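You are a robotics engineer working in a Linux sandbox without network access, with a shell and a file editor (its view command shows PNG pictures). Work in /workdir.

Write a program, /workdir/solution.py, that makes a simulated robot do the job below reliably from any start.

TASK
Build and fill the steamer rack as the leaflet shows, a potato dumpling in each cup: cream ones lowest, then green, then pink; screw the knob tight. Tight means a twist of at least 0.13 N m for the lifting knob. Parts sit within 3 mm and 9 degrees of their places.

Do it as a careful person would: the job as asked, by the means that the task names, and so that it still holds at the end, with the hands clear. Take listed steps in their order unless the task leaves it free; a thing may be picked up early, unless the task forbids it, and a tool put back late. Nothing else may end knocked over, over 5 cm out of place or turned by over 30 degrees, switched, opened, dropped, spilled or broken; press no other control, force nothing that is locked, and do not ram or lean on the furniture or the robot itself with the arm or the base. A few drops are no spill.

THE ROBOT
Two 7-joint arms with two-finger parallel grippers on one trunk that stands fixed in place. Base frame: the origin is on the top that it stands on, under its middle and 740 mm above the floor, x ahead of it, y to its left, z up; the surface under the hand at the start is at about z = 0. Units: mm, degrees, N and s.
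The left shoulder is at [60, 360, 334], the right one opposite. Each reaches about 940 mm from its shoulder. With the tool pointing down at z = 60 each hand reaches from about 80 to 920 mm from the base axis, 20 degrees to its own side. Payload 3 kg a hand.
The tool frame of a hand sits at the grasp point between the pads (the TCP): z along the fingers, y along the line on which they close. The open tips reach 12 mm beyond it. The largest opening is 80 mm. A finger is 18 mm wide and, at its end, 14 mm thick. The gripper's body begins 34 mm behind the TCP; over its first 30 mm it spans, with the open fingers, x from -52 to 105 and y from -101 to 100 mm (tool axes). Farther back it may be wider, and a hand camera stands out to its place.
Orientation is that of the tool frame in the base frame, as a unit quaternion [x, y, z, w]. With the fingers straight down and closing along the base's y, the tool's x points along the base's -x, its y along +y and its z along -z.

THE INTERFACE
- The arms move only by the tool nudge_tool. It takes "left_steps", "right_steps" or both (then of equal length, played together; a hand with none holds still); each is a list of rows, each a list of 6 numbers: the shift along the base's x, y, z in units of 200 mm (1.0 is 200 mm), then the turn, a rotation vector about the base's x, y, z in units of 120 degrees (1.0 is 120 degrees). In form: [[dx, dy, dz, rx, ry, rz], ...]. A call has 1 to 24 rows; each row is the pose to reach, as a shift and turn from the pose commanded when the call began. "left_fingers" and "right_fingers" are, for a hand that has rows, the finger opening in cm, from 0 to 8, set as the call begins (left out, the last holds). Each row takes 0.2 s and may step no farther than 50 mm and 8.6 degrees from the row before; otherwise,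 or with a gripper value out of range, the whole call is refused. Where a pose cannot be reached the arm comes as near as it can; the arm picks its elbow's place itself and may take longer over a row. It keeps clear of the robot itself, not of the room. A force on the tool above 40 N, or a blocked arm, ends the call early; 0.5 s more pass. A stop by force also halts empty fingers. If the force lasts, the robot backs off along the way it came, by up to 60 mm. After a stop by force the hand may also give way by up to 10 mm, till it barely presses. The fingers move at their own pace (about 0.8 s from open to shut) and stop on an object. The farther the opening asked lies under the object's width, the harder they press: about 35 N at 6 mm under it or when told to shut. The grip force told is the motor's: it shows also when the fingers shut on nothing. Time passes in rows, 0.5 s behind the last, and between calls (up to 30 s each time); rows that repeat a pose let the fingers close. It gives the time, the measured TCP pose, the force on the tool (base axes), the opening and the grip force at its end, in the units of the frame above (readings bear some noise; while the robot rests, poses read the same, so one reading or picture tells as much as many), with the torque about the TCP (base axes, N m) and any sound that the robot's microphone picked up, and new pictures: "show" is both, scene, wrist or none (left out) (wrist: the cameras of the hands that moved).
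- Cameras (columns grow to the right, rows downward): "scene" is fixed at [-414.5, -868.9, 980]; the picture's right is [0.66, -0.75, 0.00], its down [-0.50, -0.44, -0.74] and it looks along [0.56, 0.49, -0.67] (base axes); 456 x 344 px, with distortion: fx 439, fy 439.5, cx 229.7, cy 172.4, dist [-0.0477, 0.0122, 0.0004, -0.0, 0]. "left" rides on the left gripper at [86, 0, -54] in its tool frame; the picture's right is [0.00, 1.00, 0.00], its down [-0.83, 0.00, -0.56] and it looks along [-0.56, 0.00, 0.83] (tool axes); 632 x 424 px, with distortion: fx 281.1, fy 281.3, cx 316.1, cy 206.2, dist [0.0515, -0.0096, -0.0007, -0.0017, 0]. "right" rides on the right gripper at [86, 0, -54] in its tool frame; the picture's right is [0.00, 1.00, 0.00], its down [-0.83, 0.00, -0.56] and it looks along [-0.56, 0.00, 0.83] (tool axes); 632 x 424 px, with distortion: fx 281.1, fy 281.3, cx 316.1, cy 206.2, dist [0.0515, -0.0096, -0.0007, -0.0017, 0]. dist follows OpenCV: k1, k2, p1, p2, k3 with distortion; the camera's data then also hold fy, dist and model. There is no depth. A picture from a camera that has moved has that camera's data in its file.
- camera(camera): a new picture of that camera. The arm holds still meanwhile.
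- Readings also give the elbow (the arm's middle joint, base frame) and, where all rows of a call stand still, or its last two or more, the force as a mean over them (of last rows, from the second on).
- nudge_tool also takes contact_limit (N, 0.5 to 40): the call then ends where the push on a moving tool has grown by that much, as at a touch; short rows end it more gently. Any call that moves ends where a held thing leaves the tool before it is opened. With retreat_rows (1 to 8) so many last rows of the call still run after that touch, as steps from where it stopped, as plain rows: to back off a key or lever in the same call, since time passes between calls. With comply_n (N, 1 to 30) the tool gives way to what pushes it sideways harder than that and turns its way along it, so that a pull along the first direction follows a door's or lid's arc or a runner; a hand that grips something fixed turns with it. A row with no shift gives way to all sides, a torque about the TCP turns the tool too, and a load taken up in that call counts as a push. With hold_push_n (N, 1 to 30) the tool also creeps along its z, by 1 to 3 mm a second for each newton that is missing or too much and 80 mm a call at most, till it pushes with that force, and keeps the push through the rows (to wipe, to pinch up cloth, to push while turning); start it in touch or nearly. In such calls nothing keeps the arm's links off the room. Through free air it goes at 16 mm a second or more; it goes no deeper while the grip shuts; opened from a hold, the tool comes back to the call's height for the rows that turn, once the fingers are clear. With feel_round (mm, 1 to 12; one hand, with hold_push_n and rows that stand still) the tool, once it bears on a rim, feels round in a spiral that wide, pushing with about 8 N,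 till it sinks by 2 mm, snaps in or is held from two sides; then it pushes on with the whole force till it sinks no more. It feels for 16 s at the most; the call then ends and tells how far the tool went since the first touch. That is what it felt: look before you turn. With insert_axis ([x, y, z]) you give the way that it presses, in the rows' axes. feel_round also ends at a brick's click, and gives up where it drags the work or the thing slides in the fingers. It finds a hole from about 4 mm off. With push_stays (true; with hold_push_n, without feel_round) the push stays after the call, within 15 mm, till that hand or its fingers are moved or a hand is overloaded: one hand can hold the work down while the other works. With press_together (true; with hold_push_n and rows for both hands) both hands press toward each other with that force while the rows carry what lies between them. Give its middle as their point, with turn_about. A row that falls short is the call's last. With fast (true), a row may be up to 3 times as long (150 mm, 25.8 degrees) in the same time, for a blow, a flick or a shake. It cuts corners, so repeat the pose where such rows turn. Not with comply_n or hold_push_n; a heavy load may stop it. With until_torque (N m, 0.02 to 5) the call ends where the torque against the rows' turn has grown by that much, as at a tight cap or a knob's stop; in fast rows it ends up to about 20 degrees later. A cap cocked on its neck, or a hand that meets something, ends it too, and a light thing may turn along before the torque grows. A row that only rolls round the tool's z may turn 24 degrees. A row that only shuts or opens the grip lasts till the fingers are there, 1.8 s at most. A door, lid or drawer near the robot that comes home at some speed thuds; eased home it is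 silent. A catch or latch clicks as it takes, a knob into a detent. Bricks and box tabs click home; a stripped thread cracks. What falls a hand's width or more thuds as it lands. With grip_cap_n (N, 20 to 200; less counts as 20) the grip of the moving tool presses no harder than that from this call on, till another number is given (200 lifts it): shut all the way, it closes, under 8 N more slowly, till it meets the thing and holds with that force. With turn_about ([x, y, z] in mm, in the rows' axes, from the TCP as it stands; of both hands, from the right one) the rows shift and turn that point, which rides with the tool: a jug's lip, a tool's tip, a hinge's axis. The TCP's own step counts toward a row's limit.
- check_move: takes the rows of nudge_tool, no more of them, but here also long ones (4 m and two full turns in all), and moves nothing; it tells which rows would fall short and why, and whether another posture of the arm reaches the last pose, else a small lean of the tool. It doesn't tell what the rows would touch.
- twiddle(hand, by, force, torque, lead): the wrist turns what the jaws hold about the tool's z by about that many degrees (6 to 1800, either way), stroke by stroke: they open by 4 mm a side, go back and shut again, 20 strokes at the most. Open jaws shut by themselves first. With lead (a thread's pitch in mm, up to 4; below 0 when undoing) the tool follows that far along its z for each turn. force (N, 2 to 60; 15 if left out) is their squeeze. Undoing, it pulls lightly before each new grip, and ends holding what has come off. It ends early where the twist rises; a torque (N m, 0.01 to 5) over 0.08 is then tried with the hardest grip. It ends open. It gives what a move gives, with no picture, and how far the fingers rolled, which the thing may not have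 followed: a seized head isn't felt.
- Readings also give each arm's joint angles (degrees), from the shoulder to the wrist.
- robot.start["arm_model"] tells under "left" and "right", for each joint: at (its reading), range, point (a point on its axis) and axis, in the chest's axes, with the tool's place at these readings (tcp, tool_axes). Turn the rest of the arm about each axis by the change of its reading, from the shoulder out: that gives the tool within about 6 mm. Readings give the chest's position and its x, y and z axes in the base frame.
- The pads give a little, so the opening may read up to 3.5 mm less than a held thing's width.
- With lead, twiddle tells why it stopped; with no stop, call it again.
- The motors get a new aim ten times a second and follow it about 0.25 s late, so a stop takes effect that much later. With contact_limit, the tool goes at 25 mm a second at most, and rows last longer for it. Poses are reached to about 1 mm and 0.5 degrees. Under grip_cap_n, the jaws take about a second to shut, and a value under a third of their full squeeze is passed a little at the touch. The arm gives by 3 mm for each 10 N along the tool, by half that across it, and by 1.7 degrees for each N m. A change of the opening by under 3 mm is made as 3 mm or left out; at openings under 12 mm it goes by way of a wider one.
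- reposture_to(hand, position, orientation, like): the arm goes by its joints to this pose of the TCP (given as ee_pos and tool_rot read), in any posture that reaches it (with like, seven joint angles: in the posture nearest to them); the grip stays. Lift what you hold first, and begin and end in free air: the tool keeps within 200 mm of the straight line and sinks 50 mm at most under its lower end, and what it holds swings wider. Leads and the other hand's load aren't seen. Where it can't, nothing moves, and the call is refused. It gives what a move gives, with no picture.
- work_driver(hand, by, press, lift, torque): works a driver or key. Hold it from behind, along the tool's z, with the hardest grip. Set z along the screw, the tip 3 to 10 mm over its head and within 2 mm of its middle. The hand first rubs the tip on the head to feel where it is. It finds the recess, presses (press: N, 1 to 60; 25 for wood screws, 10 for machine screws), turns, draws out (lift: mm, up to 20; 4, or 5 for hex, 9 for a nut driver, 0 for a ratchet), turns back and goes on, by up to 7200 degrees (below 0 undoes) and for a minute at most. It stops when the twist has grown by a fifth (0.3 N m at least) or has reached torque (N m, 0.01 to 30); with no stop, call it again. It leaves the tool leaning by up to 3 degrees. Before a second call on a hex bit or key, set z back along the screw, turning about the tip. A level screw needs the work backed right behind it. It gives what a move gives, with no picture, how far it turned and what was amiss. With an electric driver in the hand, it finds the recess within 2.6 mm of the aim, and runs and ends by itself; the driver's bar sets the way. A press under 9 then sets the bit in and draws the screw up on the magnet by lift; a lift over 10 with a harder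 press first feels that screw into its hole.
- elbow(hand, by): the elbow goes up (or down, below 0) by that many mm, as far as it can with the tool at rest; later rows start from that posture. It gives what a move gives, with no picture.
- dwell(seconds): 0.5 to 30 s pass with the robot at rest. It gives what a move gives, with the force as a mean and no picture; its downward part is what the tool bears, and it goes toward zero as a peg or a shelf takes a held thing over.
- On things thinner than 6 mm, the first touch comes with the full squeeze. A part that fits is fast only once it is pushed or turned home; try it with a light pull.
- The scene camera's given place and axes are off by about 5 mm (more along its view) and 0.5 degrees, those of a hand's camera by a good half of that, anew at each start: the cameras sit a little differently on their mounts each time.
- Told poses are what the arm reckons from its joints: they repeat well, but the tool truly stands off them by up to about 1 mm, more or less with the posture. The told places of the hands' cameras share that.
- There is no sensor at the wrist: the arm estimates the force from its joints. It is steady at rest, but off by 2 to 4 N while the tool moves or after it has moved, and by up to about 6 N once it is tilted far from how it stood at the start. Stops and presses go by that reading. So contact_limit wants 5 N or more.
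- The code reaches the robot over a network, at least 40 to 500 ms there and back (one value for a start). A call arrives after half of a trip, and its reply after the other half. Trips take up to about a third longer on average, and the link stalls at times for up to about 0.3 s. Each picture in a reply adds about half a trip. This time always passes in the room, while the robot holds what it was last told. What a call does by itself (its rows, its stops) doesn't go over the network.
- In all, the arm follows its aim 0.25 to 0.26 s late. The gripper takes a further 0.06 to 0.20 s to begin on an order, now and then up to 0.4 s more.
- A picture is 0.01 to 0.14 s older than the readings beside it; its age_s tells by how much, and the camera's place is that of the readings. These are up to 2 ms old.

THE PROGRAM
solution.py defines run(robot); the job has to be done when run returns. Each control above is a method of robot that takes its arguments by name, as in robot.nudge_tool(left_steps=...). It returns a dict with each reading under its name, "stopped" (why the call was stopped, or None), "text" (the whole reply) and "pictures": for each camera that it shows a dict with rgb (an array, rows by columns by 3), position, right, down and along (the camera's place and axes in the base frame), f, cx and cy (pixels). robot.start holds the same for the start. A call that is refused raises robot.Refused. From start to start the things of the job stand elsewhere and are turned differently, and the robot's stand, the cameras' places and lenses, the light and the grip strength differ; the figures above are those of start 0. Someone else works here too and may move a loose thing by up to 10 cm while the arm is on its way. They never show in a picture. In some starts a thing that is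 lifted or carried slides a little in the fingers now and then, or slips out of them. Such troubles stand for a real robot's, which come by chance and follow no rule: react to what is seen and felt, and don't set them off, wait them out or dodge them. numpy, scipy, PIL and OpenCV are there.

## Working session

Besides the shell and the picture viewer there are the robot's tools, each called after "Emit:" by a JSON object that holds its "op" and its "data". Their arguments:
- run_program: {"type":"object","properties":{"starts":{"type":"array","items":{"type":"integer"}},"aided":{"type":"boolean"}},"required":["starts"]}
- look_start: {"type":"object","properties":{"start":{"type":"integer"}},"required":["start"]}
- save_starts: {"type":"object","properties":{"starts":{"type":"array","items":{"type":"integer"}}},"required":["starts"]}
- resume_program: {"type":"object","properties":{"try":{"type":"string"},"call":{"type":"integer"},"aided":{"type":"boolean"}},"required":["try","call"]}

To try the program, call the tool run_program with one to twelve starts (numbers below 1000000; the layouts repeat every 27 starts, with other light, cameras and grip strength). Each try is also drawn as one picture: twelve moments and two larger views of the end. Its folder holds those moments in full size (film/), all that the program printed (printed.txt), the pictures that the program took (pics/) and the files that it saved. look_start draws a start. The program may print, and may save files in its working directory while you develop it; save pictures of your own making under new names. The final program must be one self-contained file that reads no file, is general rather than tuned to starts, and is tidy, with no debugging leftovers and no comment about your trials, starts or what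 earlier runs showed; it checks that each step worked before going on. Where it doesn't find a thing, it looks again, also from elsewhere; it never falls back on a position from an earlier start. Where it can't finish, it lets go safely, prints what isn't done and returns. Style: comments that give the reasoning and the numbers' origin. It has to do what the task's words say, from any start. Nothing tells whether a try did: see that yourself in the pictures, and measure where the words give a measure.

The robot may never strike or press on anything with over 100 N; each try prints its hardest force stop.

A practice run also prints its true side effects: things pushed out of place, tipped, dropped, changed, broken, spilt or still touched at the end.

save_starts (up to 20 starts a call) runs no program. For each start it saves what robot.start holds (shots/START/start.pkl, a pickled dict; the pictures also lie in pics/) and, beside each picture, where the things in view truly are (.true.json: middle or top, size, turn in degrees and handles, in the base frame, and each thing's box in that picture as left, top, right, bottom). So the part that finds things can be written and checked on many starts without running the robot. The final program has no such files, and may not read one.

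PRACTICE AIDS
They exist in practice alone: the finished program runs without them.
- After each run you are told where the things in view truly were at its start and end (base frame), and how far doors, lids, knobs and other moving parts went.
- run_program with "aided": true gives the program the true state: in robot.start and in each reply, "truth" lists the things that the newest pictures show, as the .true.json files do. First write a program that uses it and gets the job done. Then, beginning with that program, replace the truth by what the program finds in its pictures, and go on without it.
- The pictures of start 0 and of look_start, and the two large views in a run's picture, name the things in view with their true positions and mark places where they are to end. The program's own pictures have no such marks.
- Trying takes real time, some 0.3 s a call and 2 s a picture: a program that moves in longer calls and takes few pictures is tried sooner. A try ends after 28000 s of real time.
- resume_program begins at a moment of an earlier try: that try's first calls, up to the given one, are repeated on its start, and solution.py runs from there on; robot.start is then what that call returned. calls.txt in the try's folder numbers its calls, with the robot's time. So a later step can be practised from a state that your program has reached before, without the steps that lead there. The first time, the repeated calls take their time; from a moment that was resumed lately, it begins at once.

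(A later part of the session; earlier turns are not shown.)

```bash
cd /workdir && cat src/30_find.py
```

```text
# ---------------------------------------------------------------- finding things
# Tints counted from the table's blue: steel has a warmth of 0.15 to 0.4, wood and
# dumplings over 0.5. Greenness is about -0.04 for wood, 0 for steel, 0.09 for cream,
# 0.47 for green and -0.43 for pink dumplings.

def off_table(view, table):
    """1 where a pixel shows anything but the table; NaN behind the fingers."""
    warmth = view.tints(table)[..., 0]
    glare = view.log.min(2) > np.log(235)
    return np.where(view.free > 0, (warmth > 0.1) | glare, np.nan).astype(np.float32)


def ring_mean(image, inner, outer):
    """Mean of the known pixels in a ring round each pixel, and the share that is known."""
    r = np.hypot(*(np.indices((2 * int(outer) + 3,) * 2) - int(outer) - 1))
    kernel = ((r >= inner) & (r <= outer)).astype(np.float32)
    kernel /= kernel.sum()
    known = cv2.filter2D(np.isfinite(image).astype(np.float32), -1, kernel,
                         borderType=cv2.BORDER_CONSTANT)
    total = cv2.filter2D(np.nan_to_num(image), -1, kernel, borderType=cv2.BORDER_CONSTANT)
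    return total / np.maximum(known, 1e-3), known


def peaks(score, least, spacing):
    """Rows and columns of the local maxima over `least`, the best first."""
    score = np.nan_to_num(score, nan=-9).astype(np.float32)
    tops = np.argwhere((score >= cv2.dilate(score, np.ones((5, 5)))) & (score > least))
    kept = []
    for top in sorted(tops, key=lambda t: -score[tuple(t)]):
        if all(np.hypot(*(top - k)) > spacing for k in kept):
            kept.append(top)
    return [tuple(k) for k in kept]


def vertex(before, at, after):
    """Where the parabola through three samples peaks, from the middle one."""
    return np.clip((before - after) / np.minimum(2 * (before - 2 * at + after), -1e-9), -1, 1)


def below_camera(view, z):
    """Middle and half width of the square at height z that the picture covers best."""
    middle = view.on_level(view.K[:2, 2], z)[0]
    return middle, min(1.1 * np.linalg.norm(middle - view.eye), 480)


def edge_points(view, image, points, normals, reach):
    """Slides each point along its normal to where the image rises most steeply.
    Returns the moved points of those that met an edge."""
    steps = np.linspace(-reach, reach, 41)
    line = points[:, None] + steps[:, None] * normals[:, None]
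    values = cv2.GaussianBlur(look_up(image, view.project(line)), (7, 1), 1.2)
    rise = np.nan_to_num(np.gradient(values, axis=1))
    rows, k = np.arange(len(points)), rise[:, 1:-1].argmax(1) + 1
    best = rise[rows, k]
    shift = steps[k] + vertex(rise[rows, k - 1], best, rise[rows, k + 1]) * reach / 20
    met = view.sees(line).all(1) & (best > 0.3 * np.median(best)) & (abs(shift) < 0.9 * reach)
    return (points + shift[:, None] * normals)[met], met


def fit_circle(view, image, centre, radius, reach):
    """The level circle near the given one across which the image rises outwards:
    its centre, its radius and the share of its outline that agrees."""
    normals = ring(1, 0, 72)
    centre, share = np.array(centre, float), 0.0
    for span in (reach, reach * 0.6):
        found, _ = edge_points(view, image, centre + radius * normals, normals, span)
        if len(found) < 18:
            return centre, radius, 0.0
        fit = least_squares(lambda x: np.hypot(*(found[:, :2] - x[:2]).T) - x[2],
                            [*centre[:2], radius], loss="cauchy", f_scale=reach / 12)
        centre[:2], radius = fit.x[:2], fit.x[2]
        share = np.sum(abs(fit.fun) < reach / 5) / len(normals)
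    return centre, radius, share


def find_discs(view, table, kinds, least=0.62):
    """Discs against the table's blue. `kinds` maps a name to the radius and height of its
    rim; the result lists (name, centre), the clearest first."""
    step, found = 1.5, []
    steel = off_table(view, table) * (view.tints(table)[..., 0] < 0.55)
    for name, (radius, z) in kinds.items():
        flat, points = view.flat(steel, *below_camera(view, z), step)
        inner, known = ring_mean(flat, (radius - 5) / step, radius / step)
        outer, _ = ring_mean(flat, (radius + 2.5) / step, (radius + 7) / step)
        score = np.where(known > 0.7, inner - outer, 0)
        found += [(score[k], name, points[k]) for k in peaks(score, least, 60 / step)]
    kept = []
    for _, name, centre in sorted(found, key=lambda disc: -disc[0]):
        if all(apart(centre, other) > 50 for _, other in kept):
            kept.append((name, centre))
    return kept


def find_dumplings(view, table, support=None):
    """Colour and middle of the underside of each dumpling. Unless `support` tells the height
    that they lie on, it is the table's where that shows round them, and else the board's."""
    tints, solid = view.tints(table), off_table(view, table)
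    warmth, green = tints[..., 0], tints[..., 1]
    masks = {"cream": (warmth > 0.48) & (green > 0.025) & (green < 0.22),
             "green": (warmth > 0.4) & (green > 0.22), "pink": (warmth > 0.4) & (green < -0.22)}
    found = []
    for colour, mask in masks.items():
        mask = cv2.morphologyEx((mask & (view.free > 0)).astype(np.uint8), cv2.MORPH_OPEN,
                                disc_kernel(7))
        outlines = cv2.findContours(mask, cv2.RETR_EXTERNAL, cv2.CHAIN_APPROX_NONE)[0]
        for outline in outlines:
            blob = cv2.drawContours(np.zeros_like(mask), [outline], 0, 1, -1)
            depth = cv2.distanceTransform(blob, cv2.DIST_L2, 5)
            edge = outline[:, 0].astype(float)
            clear = cv2.erode(view.free, np.ones((7, 7)), borderValue=0)
            edge = edge[look_up(clear, edge, 0) > 0.5]
            for row, column in peaks(depth, max(5, 0.75 * depth.max()), 1.6 * depth.max()):
                near = edge[np.hypot(*(edge - [column, row]).T) < 1.9 * depth[row, column]]
                if len(near) < 3.5 * depth[row, column]:
                    continue
                z = support
                if z is None:
                    around = [column, row] + ring(1.45 * depth[row, column], 0, 36)[:, :2]
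                    z = 0.0 if np.sum(look_up(solid, around) < 0.5) > 14 else BOARD_TOP
                guess = view.on_level([column, row], z + DUMPLING_H / 2)[0]
                centre, size = fit_dumpling(view, near, guess)
                if 0.8 < size < 1.15:
                    found.append((colour, at_height(centre, z)))
    return found


def fit_dumpling(view, outline, guess):
    """Centre, at the height of the guess, and relative size of the flattened ball that the
    rays through the outline touch. Stretched in z it is a true ball."""
    stretch = np.array([1, 1, 2 * DUMPLING_R / DUMPLING_H])
    rays = view.rays(outline) * stretch
    rays /= np.linalg.norm(rays, axis=1, keepdims=True)

    def misses(x):
        to_centre = (at_height(x, guess[2]) - view.eye) * stretch
        return np.linalg.norm(np.cross(rays, to_centre), axis=1) - x[2]

    fit = least_squares(misses, [*guess[:2], DUMPLING_R], loss="cauchy", f_scale=0.7)
    is_round = np.median(abs(fit.fun)) < 1.2
    return at_height(fit.x, guess[2]), is_round * fit.x[2] / DUMPLING_R


def find_tubes(view, middle, half):
    """Centres of tube ends that face up in this level square: a dark bore in a bright ring."""
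    grey, points = view.flat(np.where(view.free > 0, view.grey, np.nan), middle, half, 1.0)
    bore, known = ring_mean(grey, 0, 4.5)
    smooth = blur(grey, 0.8)
    rim = np.sort([np.roll(smooth, np.round(d[:2]).astype(int), (0, 1))
                   for d in ring(9.3, 0, 16)], axis=0)[1]
    found = []
    for k in peaks(np.where(known > 0.95, rim - bore, 0), 0.4, 15):
        centre, radius, share = fit_circle(view, view.light, points[k], TUBE_BORE, 3.0)
        if share > 0.7 and abs(radius - TUBE_BORE) < 1.3:
            found.append(centre)
    return found


def find_knobs(view, table):
    """Centres of the tops of black, knob-sized lumps with the bare table round them."""
    step = 1.5
    square = (*below_camera(view, KNOB_H - 5), step)
    grey, points = view.flat(np.where(view.free > 0, view.grey, np.nan), *square)
    solid, _ = view.flat(off_table(view, table), *square)
    warmth, _ = view.flat(view.tints(table)[..., 0], *square)
    core, known = ring_mean(grey, 0, 13 / step)
    spread = np.sqrt(abs(ring_mean(grey ** 2, 0, 13 / step)[0] - core ** 2))
    around, known_around = ring_mean(grey, 26 / step, 32 / step)
    likely = ((known > 0.95) & (known_around > 0.5) & (spread < 0.3)
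              & (ring_mean(solid, 26 / step, 32 / step)[0] < 0.5)
              & (ring_mean(solid, 0, 13 / step)[0] > 0.6)
              & (ring_mean(warmth, 0, 13 / step)[0] < 0.45))
    found = []
    for k in peaks(np.where(likely, around - core, 0), 0.45, 30 / step):
        centre, radius, share = fit_circle(view, view.grey, at_height(points[k], KNOB_H - 1),
                                           KNOB_R, 7.0)
        if share > 0.5 and abs(radius - KNOB_R) < 3:
            found.append(centre)
    return found


def find_leaflet(views, table):
    """Middle, backward direction and half width of the leaflet's lower edge, or None.
    It is the first long stretch of paper that is met on the way out from the robot."""
    step, middle = 3.0, np.array([500.0, -200.0, 0.0])
    flats = [view.flat(off_table(view, table), middle, 480, step) for view in views]
    votes, points = np.array([flat for flat, _ in flats]), flats[0][1]
    paper = np.nansum(votes, 0) > 0.99 * np.isfinite(votes).sum(0)
    unseen = np.isnan(votes).all(0)
    # No part is as much as 200 mm long.
    wide = cv2.morphologyEx((paper | unseen).astype(np.uint8), cv2.MORPH_OPEN,
                            np.ones((9, int(200 / step))), borderValue=0) & paper
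    wide[points[..., 0] < middle[0]] = 0
    columns = np.flatnonzero(wide.any(0))
    edge = points[wide.argmax(0)[columns], columns]
    best = None
    for angle in np.arange(-30, 30.1, 0.5) if len(edge) else ():
        depth = edge @ heading(angle)
        agree = abs(depth - depth[:, None]) < 4
        on_line = agree[agree.sum(1).argmax()]
        if best is None or on_line.sum() > len(best[1]):
            best = heading(angle), edge[on_line]
    if best is None or len(best[1]) < 120 / step:
        return None
    # Its ends are where the table shows again behind that line.
    back, edge = best
    along, inside = np.arange(-600, 600, 5.0), edge[len(edge) // 2]
    probes = inside + 25 * back + along[:, None] * np.cross(UP, back)
    bare = np.any([look_up(off_table(view, table), view.project(probes)) < 0.5 for view in views], 0)
    ends = along[bare & (along < 0)].max(initial=-600), along[bare & (along > 0)].min(initial=600)
    return inside + np.mean(ends) * np.cross(UP, back), back, np.ptp(ends) / 2


CUPS = CUP_AT * heading(np.arange(4) * 90.0 + 45)
CUP_DOTS = np.vstack([[0, 0, 0], ring(8.0, 0, 4), ring(15.2, 0, 12)])
TRAY_DOTS = (CUPS[:, None] + CUP_DOTS).reshape(-1, 3) + DOT_Z * UP


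def find_dots(view, origin, axes):
    """The perforations round a tray's guessed pose, as points in the plane of its dots."""
    step = 0.4
    grey, points = view.flat(view.grey, origin + axes[:, 2] * DOT_Z, 100, step, axes)
    smooth = blur(grey, 1.0 / step)
    xx, yy, xy = (cv2.Sobel(smooth, -1, *order, scale=0.25 / step ** 2)
                  for order in ((2, 0), (0, 2), (1, 1)))
    # A dot curves up in every direction; an edge or a groove does not.
    dip = np.nan_to_num((xx + yy) / 2 - np.hypot((xx - yy) / 2, xy))
    top = (dip >= cv2.dilate(dip, np.ones((9, 9)))) & (dip > 0.03)
    i, j = np.nonzero(top[1:-1, 1:-1])
    i, j = i + 1, j + 1
    bowl = np.nan_to_num(xx + yy)
    di = vertex(bowl[i - 1, j], bowl[i, j], bowl[i + 1, j])
    dj = vertex(bowl[i, j - 1], bowl[i, j], bowl[i, j + 1])
    dots = points[i, j] + step * (di[:, None] * axes[:, 0] + dj[:, None] * axes[:, 1])
    return dots[view.sees(dots)] if len(dots) else dots


def cup_centres(dots):
    """The dots that have four others evenly round them and a ring of more beyond."""
    if len(dots) < 17:
        return np.zeros((0, 3))
    distance, index = cKDTree(dots).query(dots, 17)
    inner = distance[:, 1:5].mean(1)
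    lopsided = np.linalg.norm(dots[index[:, 1:5]].mean(1) - dots, axis=1)
    outer = (abs(distance[:, 5:] / inner[:, None] - 1.9) < 0.25).sum(1)
    return dots[(abs(inner - 8) < 2) & (lopsided < 0.7) & (outer >= 8)
                & (np.ptp(distance[:, 1:5], axis=1) < 2)]


class TrayFit:
    """A tray's pose (the middle of its underside and its axes) from its perforations."""

    def __init__(self, origin, axes):
        self.origin, self.axes = np.array(origin, float), axes
        self.model = self.pixels = np.zeros((0, 3))

    @property
    def yaw(self):
        return bearing(self.axes[:, 0])

    @property
    def tilt(self):
        return np.degrees(np.arccos(min(self.axes[2, 2], 1.0)))

    def solve(self, view, model, pixels, level=False):
        def placed(x):
            return self.origin + x[:3], turned(x[3:]) @ self.axes

        def misses(x):
            origin, axes = placed(x)
            stay = x[[2, 3, 4]] * (3.0 if level else 0.02)
            return np.r_[(view.project(model @ axes.T + origin) - pixels).ravel(), stay]

        self.origin, self.axes = placed(least_squares(misses, np.zeros(6), loss="soft_l1",
                                                      f_scale=0.5).x)

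    def refine(self, view, level=False):
        """From a pose that is right within 3 mm; tells how many dots agree."""
        for tolerance in (3.2, 1.5, 0.7):
            dots = find_dots(view, self.origin, self.axes)
            if len(dots) < 10:
                return 0
            distance, index = cKDTree(dots).query(TRAY_DOTS @ self.axes.T + self.origin)
            near = distance < tolerance
            if near.sum() < 10:
                return 0
            self.model, self.pixels = TRAY_DOTS[near], view.project(dots[index[near]])
            self.solve(view, self.model, self.pixels, level)
        return len(self.model)


def fit_tray(view, origin, axes):
    """The tray within some 20 mm and 20 degrees of tilt of this pose, or None."""
    centres = cup_centres(find_dots(view, origin, axes))
    local = (centres - origin) @ axes
    keep = abs(np.hypot(local[:, 0], local[:, 1]) - CUP_AT) < 24
    centres, local = centres[keep], local[keep]
    if not 3 <= len(centres) <= 4:
        return None
    # Neighbouring cups lie along the tray's axes; the tray looks the same every 90 degrees.
    sides = [a - b for i, a in enumerate(local) for b in local[:i] if apart(a, b) < 80]
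    turn = np.angle(np.sum(np.exp(4j * np.radians(bearing(np.array(sides))))), deg=True) / 4
    which = cKDTree(CUPS @ spin(turn).T).query(local)[1]
    if len(set(which)) < len(which):
        return None
    tray = TrayFit(origin, axes @ spin(turn))
    tray.solve(view, CUPS[which] + DOT_Z * UP, view.project(centres))
    return tray if tray.refine(view) >= 35 else None


def calibrate(views, trays, mount):
    """The camera's mount that makes several views of one tray on the table agree."""
    first = trays[0]
    quarters = [np.round((t.yaw - first.yaw) / 90) * 90 for t in trays]

    def misses(x):
        out = []
        for k, (view, tray) in enumerate(zip(views, trays)):
            # The arm's own pose is good to some 0.3 mm and 0.05 degrees from view to view.
            slack = x[10 + 6 * k:16 + 6 * k]
            view.remount(x[:6] + slack)
            points = tray.model @ spin(x[9] + quarters[k]).T + x[6:9]
            out += [(view.project(points) - tray.pixels).ravel() / 0.2,
                    slack / [0.3, 0.3, 0.3, 0.05, 0.05, 0.05]]
        return np.concatenate(out + [[x[8] / 0.5]])

    start = np.r_[mount, first.origin[:2], 0, first.yaw, np.zeros(6 * len(views))]
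    fit = least_squares(misses, start, loss="soft_l1")
    for view in views:
        view.remount(fit.x[:6])
    return fit.x[:6], np.abs(fit.x[10:].reshape(-1, 6)[:, :3]).max()


def fit_square(views, centre, outlines, play):
    """Centre and yaw of concentric level squares, given as (half side, height), whose edges
    show best within `play` of this point; and how much they stand out from other yaws."""
    step, half = 0.1, 12.0
    sides = np.repeat(np.arange(4) * 90.0, 9)
    along = np.tile(np.linspace(-0.85, 0.85, 9), 4)[:, None]
    slopes = [(size, np.dstack(np.gradient(blur(np.nan_to_num(
        view.flat(view.light, at_height(centre, z), half, step)[0]), 2.0))))
              for size, z in outlines for view in views]

    def strength(shifts, yaw):
        normals, total = heading(yaw + sides)[:, :2], 0
        for size, slope in slopes:
            edge = size * (normals + along * heading(yaw + sides + 90)[:, :2])
            at = (shifts[:, None] + edge + half) / step
            across = (look_up(slope, at[..., ::-1], 0) * normals).sum(-1)
            rooted = np.sign(across) * np.sqrt(abs(across))
            total = total + abs(rooted.reshape(len(shifts), 4, -1).mean(2)).sum(1)
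        return total

    grid = np.stack(np.meshgrid(*[np.linspace(-1, 1, 9)] * 2), -1).reshape(-1, 2)
    shift, yaws, typical = np.zeros(2), np.arange(0, 90, 2.0), None
    for span in (play, play / 4):
        scores = np.array([strength(shift + span * grid, yaw) for yaw in yaws])
        turn, place = np.unravel_index(scores.argmax(), scores.shape)
        shift, yaw = shift + span * grid[place], yaws[turn]
        typical, yaws = typical or np.median(scores.max(1)), yaw + np.arange(-3, 3.1, 0.2)
    return centre + at_height(shift, 0), yaw, scores.max() / typical


def fit_hole(view, centre):
    """Centre and yaw of the dark square hole near this point of a hub's top, or None."""
    grey, points = view.flat(view.grey, centre, 26, 0.4)
    inner, outer = ring_mean(grey, 0, 5 / 0.4)[0], ring_mean(grey, 8.5 / 0.4, 11.5 / 0.4)[0]
    for k in peaks(outer - inner, 0.3, 20)[:2]:
        place, yaw, clearness = fit_square([view], points[k], [(HOLE_HALF, centre[2])], 2.4)
        if clearness > 1.15:
            return place, yaw
    return None


def find_studs(view, guess, reach):
    """Where the stud's face may be, within reach of the guess: a light disc in a dark chamfer."""
    step = 0.2
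    grey, points = view.flat(view.grey, at_height(guess, POST_TOP), reach + 3, step)
    face, known = ring_mean(grey, 0, 1.5 / step)
    smooth = blur(grey, 1.0)
    chamfer = np.sort([np.roll(smooth, np.round(d[:2] / step).astype(int), (0, 1))
                       for d in ring(2.45, 0, 16)], axis=0)[10]
    found = []
    for k in peaks(np.where(known > 0.95, face - chamfer, 0), 0.03, 3 / step)[:8]:
        centre, radius, share = fit_circle(view, -view.light, points[k], STUD_FACE_R, 0.9)
        if share > 0.5 and abs(radius - STUD_FACE_R) < 0.4 and apart(centre, guess) < reach:
            found.append(centre)
    return found


def fit_post(views, guess, reach):
    """Place and yaw of the post from views of its top from several sides, or None.
    Only the true stud is seen in the same place from two of them."""
    studs = np.array([stud for view in views for stud in find_studs(view, guess, reach)])
    if len(studs) < 2:
        return None
    together = np.linalg.norm(studs - studs[:, None], axis=2) < 1.2
    same = studs[together[together.sum(1).argmax()]]
    # The square's chamfer is 1.4 mm wide and 2.5 mm high.
    outlines = [(POST_HALF - 0.1, POST_SHOULDER - 1), (POST_HALF - 1.5, POST_SHOULDER + 1.5)]
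    middle, yaw, clearness = fit_square(views, same.mean(0), outlines, 0.6)
    if len(same) < 2 or clearness < 1.1:
        return None
    # The stud hides parts of the far edges. Those that face a camera give the true yaw.
    along = np.linspace(-3.6, 3.6, 15)
    for _ in range(2):
        slants = []
        for view, side in product(views, yaw + np.arange(4) * 90):
            if abs(wrap(bearing(view.eye - middle) - side)) < 68:
                edge = (at_height(middle, outlines[0][1]) + outlines[0][0] * heading(side)
                        + along[:, None] * heading(side + 90))
                found, met = edge_points(view, -view.light, edge, heading(np.full(15, side)), 0.9)
                if met.sum() > 11:
                    slants.append(-np.polyfit(along[met], (found - middle) @ heading(side), 1)[0])
        yaw += np.degrees(np.median(slants)) if slants else 0
    return at_height(same.mean(0), 0), yaw
```

```bash
cd /workdir && cat src/40_room.py src/50_hand.py src/60_parts.py
```

```text
# ---------------------------------------------------------------- the arm in the room

def finger_boxes(opening):
    """Both fingers as boxes (low and high corner) in the tool's frame: tip, slant, root."""
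    boxes = []
    for x, y0, y1, z0, z1 in ((9, 0, 15, -7, 12), (10, 8, 21, -16, -7), (10.5, 11, 27, -36, -16)):
        for side in (1, -1):
            ys = sorted([side * (opening / 2 + y0), side * (opening / 2 + y1)])
            boxes.append([[-x, ys[0], z0], [x, ys[1], z1]])
    return np.array(boxes, float)


def box_corners(low, high):
    return np.where(np.indices((2, 2, 2)).reshape(3, -1).T, high, low)


def prism(outline, y0, y1, step):
    """Points on the mantle of a prism along the tool's y with this outline in x and z."""
    corners = np.array(outline, float)
    rim = np.vstack([np.linspace(a, b, int(np.linalg.norm(b - a) / step) + 1, endpoint=False)
                     for a, b in zip(corners, np.roll(corners, -1, 0))])
    return np.array([[x, y, z] for x, z in rim
                     for y in np.linspace(y0, y1, int((y1 - y0) / step) + 2)])


# The hand's body in the tool's frame, measured in pictures of it.
HAND_BODY = np.vstack([
    prism([(23, -34), (32, -60), (32, -75), (-32, -75), (-32, -60), (-23, -34)], -101, 101, 7),
    prism([(33, -85), (33, -160), (-33, -160), (-33, -85)], -95, 95, 12),
    prism([(-25, -44), (-25, -84), (-52, -84), (-52, -44)], -16, 16, 7),
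    prism([(73, -63), (91.5, -50), (104.5, -69), (86, -82)], -13, 13, 6),
    prism([(31, -84), (73, -66), (80, -76), (31, -94)], -6, 6, 7),
    *[ring(46, z, 36) for z in range(-107, -170, -10)]])


def hand_points(opening):
    fingers = [prism([(low[0], low[2]), (high[0], low[2]), (high[0], high[2]), (low[0], high[2])],
                     low[1], high[1], 6.5) for low, high in finger_boxes(opening)]
    return np.vstack(fingers + [HAND_BODY])


SHOULDER = np.array([60.0, -360.0, 334.0])
LAST_JOINT = np.radians(np.arange(-204, 115, 4.0))


def posture(poses):
    """For each pose: degrees left to the nearest joint limit, the elbow and the wrist.

    The links' lengths and the limits are those of robot.start["arm_model"]. For each angle
    of the last joint the rest follows in closed form; the arm likes its elbow high."""
    def dot(a, b):
        return (a * b).sum(-1)

    x, y, z = (axes_of(poses)[:, None, :, k] for k in range(3))
    crank = np.sin(LAST_JOINT)[:, None] * y - np.cos(LAST_JOINT)[:, None] * x
    wrist = poses[:, None, :3] - 207 * z - 88 * crank
    span = wrist - SHOULDER
    a, b = 316 * 384 - 82.5 ** 2, 82.5 * (316 + 384)
    with np.errstate(invalid="ignore"):
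        q4 = np.arctan2(b, a) + np.arccos((dot(span, span) - 316 ** 2 - 384 ** 2 - 2 * 82.5 ** 2)
                                          / (2 * np.hypot(a, b)))
        along = 316 * np.cos(q4) + 82.5 * np.sin(q4) + 384
        aside = 82.5 * np.cos(q4) - 316 * np.sin(q4) - 82.5
        q6 = (np.arctan2(dot(span, crank), dot(span, z)) % (2 * np.pi)
              - np.arccos(along / np.hypot(dot(span, z), dot(span, crank))))
        forearm = np.cos(q6)[..., None] * z + np.sin(q6)[..., None] * crank
        offset = (span - along[..., None] * forearm) / aside[..., None]
        q2 = np.arccos(np.cos(q4) * forearm[..., 2] - np.sin(q4) * offset[..., 2])
        q5 = np.arccos(np.clip(dot(np.cross(forearm, offset), np.cross(crank, z)), -1, 1))
    q2, q4, q5, q6 = np.degrees([q2, q4, q5, q6])
    slack = np.nan_to_num(np.min([99 - q2, 174 - q4, 164 - q5, q6 + 33, 179 - q6], 0), nan=-90)
    elbow = np.nan_to_num(wrist - 384 * forearm + 82.5 * offset)
    rows, best = np.arange(len(poses)), (elbow[..., 2] + 40 * np.minimum(slack, 6)).argmax(1)
    # A limit that is only avoided by swinging the elbow far down counts as reached.
    sunk = elbow[..., 2].max(1) - elbow[rows, best, 2]
    spare = np.minimum(slack[rows, best], (110 - sunk) / 10)
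    # The last joint's range, as a yaw from the direction in which the arm reaches.
    turn = poses[:, 3] - bearing(poses[:, :3] - SHOULDER)
    return np.min([spare, turn + 115, 195 - turn], 0), elbow[rows, best], wrist[rows, best]


class Room:
    """What the arm has to miss: upright columns (x, y, radius, top) and the leaning leaflet.
    As nothing overhangs, a pose that is clear can be reached and left straight from above."""

    def __init__(self, columns, leaflet):
        # The bases of both arms and the mast between them.
        robot = [[60, -360, 85, 400], [60, 360, 95, 700], [0, 0, 85, 900]]
        self.columns = np.array([*robot, *columns], float)
        self.leaflet = leaflet

    def gap(self, points, enough, own_base=True):
        """Each point's distance from the nearest obstacle but the table, up to `enough`."""
        gap = np.full(len(points), float(enough))
        low, high = points.min(0) - enough, points.max(0) + enough
        for x, y, radius, top in self.columns[0 if own_base else 1:]:
            if top > low[2] and low[0] - radius < x < high[0] + radius \
                    and low[1] - radius < y < high[1] + radius:
                side = np.hypot(points[:, 0] - x, points[:, 1] - y) - radius
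                gap = np.minimum(gap, np.maximum(side, points[:, 2] - top))
        if self.leaflet is not None:
            # It leans back by 30 degrees or more and is under 300 mm high.
            middle, back, half = self.leaflet
            behind, along = (points - middle) @ back, (points - middle) @ np.cross(UP, back)
            gap = np.minimum(gap, np.max([0.5 * points[:, 2] - 0.87 * behind, abs(along) - half,
                                          points[:, 2] - 300], 0))
        return gap

    def clearance(self, poses, points, enough=12.0):
        """For each pose, the least gap of these points of the tool's frame and of the forearm;
        far below zero where the arm does not reach."""
        spare, elbows, wrists = posture(poses)
        out = np.full(len(poses), -99.0)
        for k in np.flatnonzero(spare > 0.5):
            axes = axes_of(poses[k])
            # Wrist and forearm as balls of 62 mm.
            neck = poses[k, :3] - np.outer([190, 230], axes[:, 2])
            links = np.vstack([neck, np.linspace(wrists[k], elbows[k], 9)[:5]])
            arm = min(self.gap(links, 62 + enough, own_base=False).min(), links[:, 2].min()) - 62
            out[k] = min(arm, self.gap(points @ axes.T + poses[k, :3], enough).min())
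        return out


YAWS = np.arange(-170, 270, 8.0)


def poses_for(point, held, yaws, pitch):
    """The poses at these yaws that bring the tool frame's point `held` to `point`."""
    poses = np.array([pose(point, yaw, pitch) for yaw in yaws])
    poses[:, :3] -= axes_of(poses) @ held
    return poses


def best_of(poses, room, points, rise, enough=12.0):
    """The pose with the widest margin, and that margin: the lesser of the clearance in mm and
    the degrees that the joints have to spare, there and up to `rise` above it."""
    spare = np.min([posture(lifted(poses, dz))[0] for dz in np.linspace(0, rise, 4)], 0)
    clearance = room.clearance(poses, points, enough)
    margin = np.minimum(clearance, spare)
    turn = poses[:, 3] - bearing(poses[:, :3] - SHOULDER)
    best = np.argmax(margin + (clearance + spare) / 8 - abs(turn - 30) / 150)
    return poses[best], margin[best]
# ---------------------------------------------------------------- moving the hand

NO_LOAD = np.zeros((0, 3))


def steps_along(waypoints, stride):
    """Poses after the first waypoint, at most `stride` mm and 8 degrees apart."""
    steps = []
    for a, b in zip(waypoints, waypoints[1:]):
        count = max(np.linalg.norm((b - a)[:3]) / stride, np.linalg.norm((b - a)[3:]) / 8)
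        steps.extend(np.linspace(a, b, int(np.ceil(count)) + 1)[1:])
    return np.array(steps or waypoints[-1:])


def rows_for(start, poses):
    """The poses as rows of nudge_tool."""
    turns = Rotation.from_matrix(axes_of(poses) @ axes_of(start).T).as_rotvec(degrees=True)
    return np.hstack([(poses[:, :3] - start[:3]) / 200, turns / 120]).tolist()


class Hand:
    """One of the hands: its moves, its grip and its camera."""

    def __init__(self, robot, side):
        self.robot, self.side = robot, side
        self.mount = np.zeros(6)
        self.pose = np.zeros(6)
        self.note(robot.start)
        picture = robot.start["pictures"][side]
        to_camera = camera_axes(picture).T
        self.tool_in_camera = (to_camera @ (self.pose[:3] - picture["position"]),
                               to_camera @ axes_of(self.pose))

    def note(self, reply):
        """Takes in the readings of a reply."""
        axes = Rotation.from_quat(reply[self.side + "_tool_rot"]).as_matrix()
        self.pose = pose_from(reply[self.side + "_ee_pos"], axes, self.pose[3])
        self.opening, self.grip = reply[self.side + "_width"], reply[self.side + "_grasp_force"]
        self.force = np.array(reply[self.side + "_wrist_force"])
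        return reply

    def nudge(self, poses, opening=None, **options):
        """One call through these poses; tells why it was stopped, if it was."""
        options[self.side + "_steps"] = rows_for(self.pose, np.array(poses))
        if opening is not None:
            options[self.side + "_fingers"] = float(np.clip(opening / 10, 0, 8))
        return self.note(self.robot.nudge_tool(**options))["stopped"]

    def follow(self, waypoints, stride=45.0, **options):
        """Goes through the waypoints and comes to rest; tells why it was stopped, if it was."""
        steps = steps_along([self.pose, *waypoints], stride)
        steps = np.vstack([steps, steps[-1], steps[-1]])
        # Twenty rows keep the turn of a call under half a revolution.
        for part in np.array_split(steps, int(np.ceil(len(steps) / 20))):
            stopped = self.nudge(part, **options)
            if stopped:
                return stopped
            if np.linalg.norm((part[-1] - self.pose)[:3]) > 6 or abs(part[-1] - self.pose)[3:].max() > 4:
                return "out of reach"
        return None

    def go(self, *waypoints, **options):
        stopped = self.follow(waypoints, **options)
        if stopped:
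            raise Trouble(f"a move was cut short: {stopped}")

    def shift(self, offsets, **options):
        """One call of plain shifts. Turns by tenths of a degree would only wind up the
        friction in the wrist, so fine moves leave them out."""
        return self.nudge([self.pose + np.r_[offset, 0, 0, 0] for offset in offsets], **options)

    def point(self, held):
        """Where this point of the tool's frame is now."""
        return self.pose[:3] + axes_of(self.pose) @ held

    def centre(self, held, goal, within):
        """Brings a point of the tool's frame to the goal. The joints stick and slip by
        up to a millimetre, so this takes some tries."""
        for _ in range(8):
            miss = goal - self.point(held)
            if np.hypot(*miss[:2]) < within and abs(miss[2]) < 1.0:
                break
            self.shift([0.8 * miss] * 3)

    def feel_down(self, depth, limit=6.0):
        """Goes slowly down by up to `depth`; tells whether it met something."""
        count = min(int(depth / 2) + 1, 22)
        stopped = self.shift(np.outer(np.minimum(np.arange(1, count + 2), count), -UP * depth / count),
                             contact_limit=limit)
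        if stopped and "force" not in stopped:
            raise Trouble(f"a move was cut short: {stopped}")
        return bool(stopped)

    def fingers(self, opening):
        self.nudge([self.pose] * 3, opening=opening)

    def look(self):
        picture = self.robot.camera(camera=self.side)["pictures"][self.side]
        return View(picture, self.mount, self.tool_in_camera, self.opening)

    def aimed_at(self, point, distance, yaw, pitch):
        """The pose whose camera has this point in the middle of its picture."""
        shift, axes = self.tool_in_camera
        return poses_for(point, axes.T @ (distance * UP - shift), [yaw], pitch)[0]

    def way_to(self, goal, room, load):
        """Waypoints to the goal that keep the hand and its load 15 mm clear of everything,
        but for the first stretch straight up and the last one straight down."""
        points = np.vstack([hand_points(self.opening), load])

        def is_clear(poses):
            lowest = poses[:, 2] + (axes_of(poses)[:, 2] @ points.T).min(1)
            return (room.clearance(poses, points, 16.0) >= 15) & (lowest >= 15)

        def clear_above(q):
            poses = np.array([lifted(q, dz) for dz in range(0, 300, 15)])
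            return poses[np.argmax(is_clear(poses))]

        def raised(q, z, out):
            return pose(at_height(q, z) + out * heading(bearing(q[:3] - SHOULDER)), *q[3:])

        first, last = clear_above(self.pose), clear_above(goal)
        for top in np.arange(max(first[2], last[2]), 460, 30):
            # Close to the shoulder the elbow cannot fold far enough; a bulge avoids that.
            for bulge in (0, 70, 140):
                for out_first, out_last in ((0, 0), (bulge, 0), (0, bulge))[:3 if bulge else 1]:
                    way = [first, raised(first, top, out_first),
                           raised((first + last) / 2, top, bulge), raised(last, top, out_last), last]
                    if is_clear(steps_along(way, 20)).all():
                        return way + [goal]
        raise Trouble("there is no clear way")

    def travel(self, goal, room, load=NO_LOAD):
        self.go(*self.way_to(goal, room, load), stride=28.0 if len(load) else 45.0)
# ---------------------------------------------------------------- what is where

# Each kind of thing as columns: radius and height.
SHAPES = {"tray": [(TRAY_R, CUP_TOP), (HUB_R, HUB_TOP)], "lid": [(LID_R, PLATE), (HUB_R, LID_TOP)],
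          "tube": [(TUBE_R, TUBE_H)], "knob": [(KNOB_R, KNOB_H)],
          **{colour: [(DUMPLING_R, 22), (14, DUMPLING_H)] for colour in COLOURS}}


class Thing:
    """A loose part: its kind, the middle of its underside and its yaw."""

    def __init__(self, kind, at, yaw=0.0):
        self.kind, self.at, self.yaw = kind, at, yaw

    def columns(self):
        return [[*self.at[:2], radius, self.at[2] + top] for radius, top in SHAPES[self.kind]]


class Rack:
    """The foot and what sits on its post."""

    def __init__(self):
        self.post, self.yaw = None, 0.0
        self.parts = []
        # The top tray: its turn from the post's yaw and which of its cups are filled.
        self.twist, self.filled = 0.0, set()

    @property
    def seat(self):
        """The height at which the next part comes to rest."""
        return COLLAR_TOP + sum(SHAPES[kind][-1][1] for kind in self.parts)

    @property
    def floor(self):
        """The height of the top tray's underside."""
        return COLLAR_TOP + STOREY * (self.parts.count("tray") - 1)

    def cups(self):
        return at_height(self.post, self.floor) + CUPS @ spin(self.yaw + self.twist).T

    def move_to(self, post, yaw):
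        self.post, self.yaw = post, self.yaw + wrap(yaw - self.yaw, 90)

    def columns(self):
        middle = list(self.post[:2])
        corners = self.post + ring(POST_HALF, 0, 4) @ spin(self.yaw + 45).T
        columns = [middle + [3, POST_TOP], middle + [POST_HALF, POST_SHOULDER + 1],
                   middle + [HUB_R, self.seat], middle + [FOOT_R, FOOT_RIM + 6],
                   *[[*corner[:2], 2.1, POST_SHOULDER + 1] for corner in corners]]
        if self.parts:
            columns.append(middle + [TRAY_R, self.floor + CUP_TOP])
            for cup in self.cups()[sorted(self.filled)]:
                columns += Thing(COLOURS[0], cup + (PLATE + 1) * UP).columns()
        if "lid" in self.parts:
            columns.append(middle + [LID_R, COLLAR_TOP + 3 * STOREY + PLATE])
        return columns


class Hold:
    """How a part sits in the hand: the middle of its underside and its axes in the tool's frame."""

    def __init__(self, thing, tcp, tool_axes, at, axes):
        self.thing = thing
        self.at, self.axes = tool_axes.T @ (at - tcp), tool_axes.T @ axes

    def seen_from(self, view):
        """The part's place and axes in the room when this picture was taken."""
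        return view.tcp + view.tool_axes @ self.at, view.tool_axes @ self.axes

    def carry(self, point, part_yaw, yaw_near):
        """The hand's pose that has the part level at this point and yaw."""
        axes = spin(part_yaw) @ self.axes.T
        return pose_from(point - axes @ self.at, axes, yaw_near)

    def poses(self, point, part_yaws):
        """All such poses, also those that differ by a full turn of the wrist."""
        poses = np.array([self.carry(point, part_yaw, near) for part_yaw in part_yaws
                          for near in (0, 110)])
        return np.unique(poses.round(3), axis=0)

    def points(self):
        rings = [ring(share * radius, z, int(share * radius) + 4) for share in (0.2, 0.6, 1)
                 for radius, top in SHAPES[self.thing.kind] for z in (0, top)]
        return np.vstack(rings) @ self.axes.T + self.at
```

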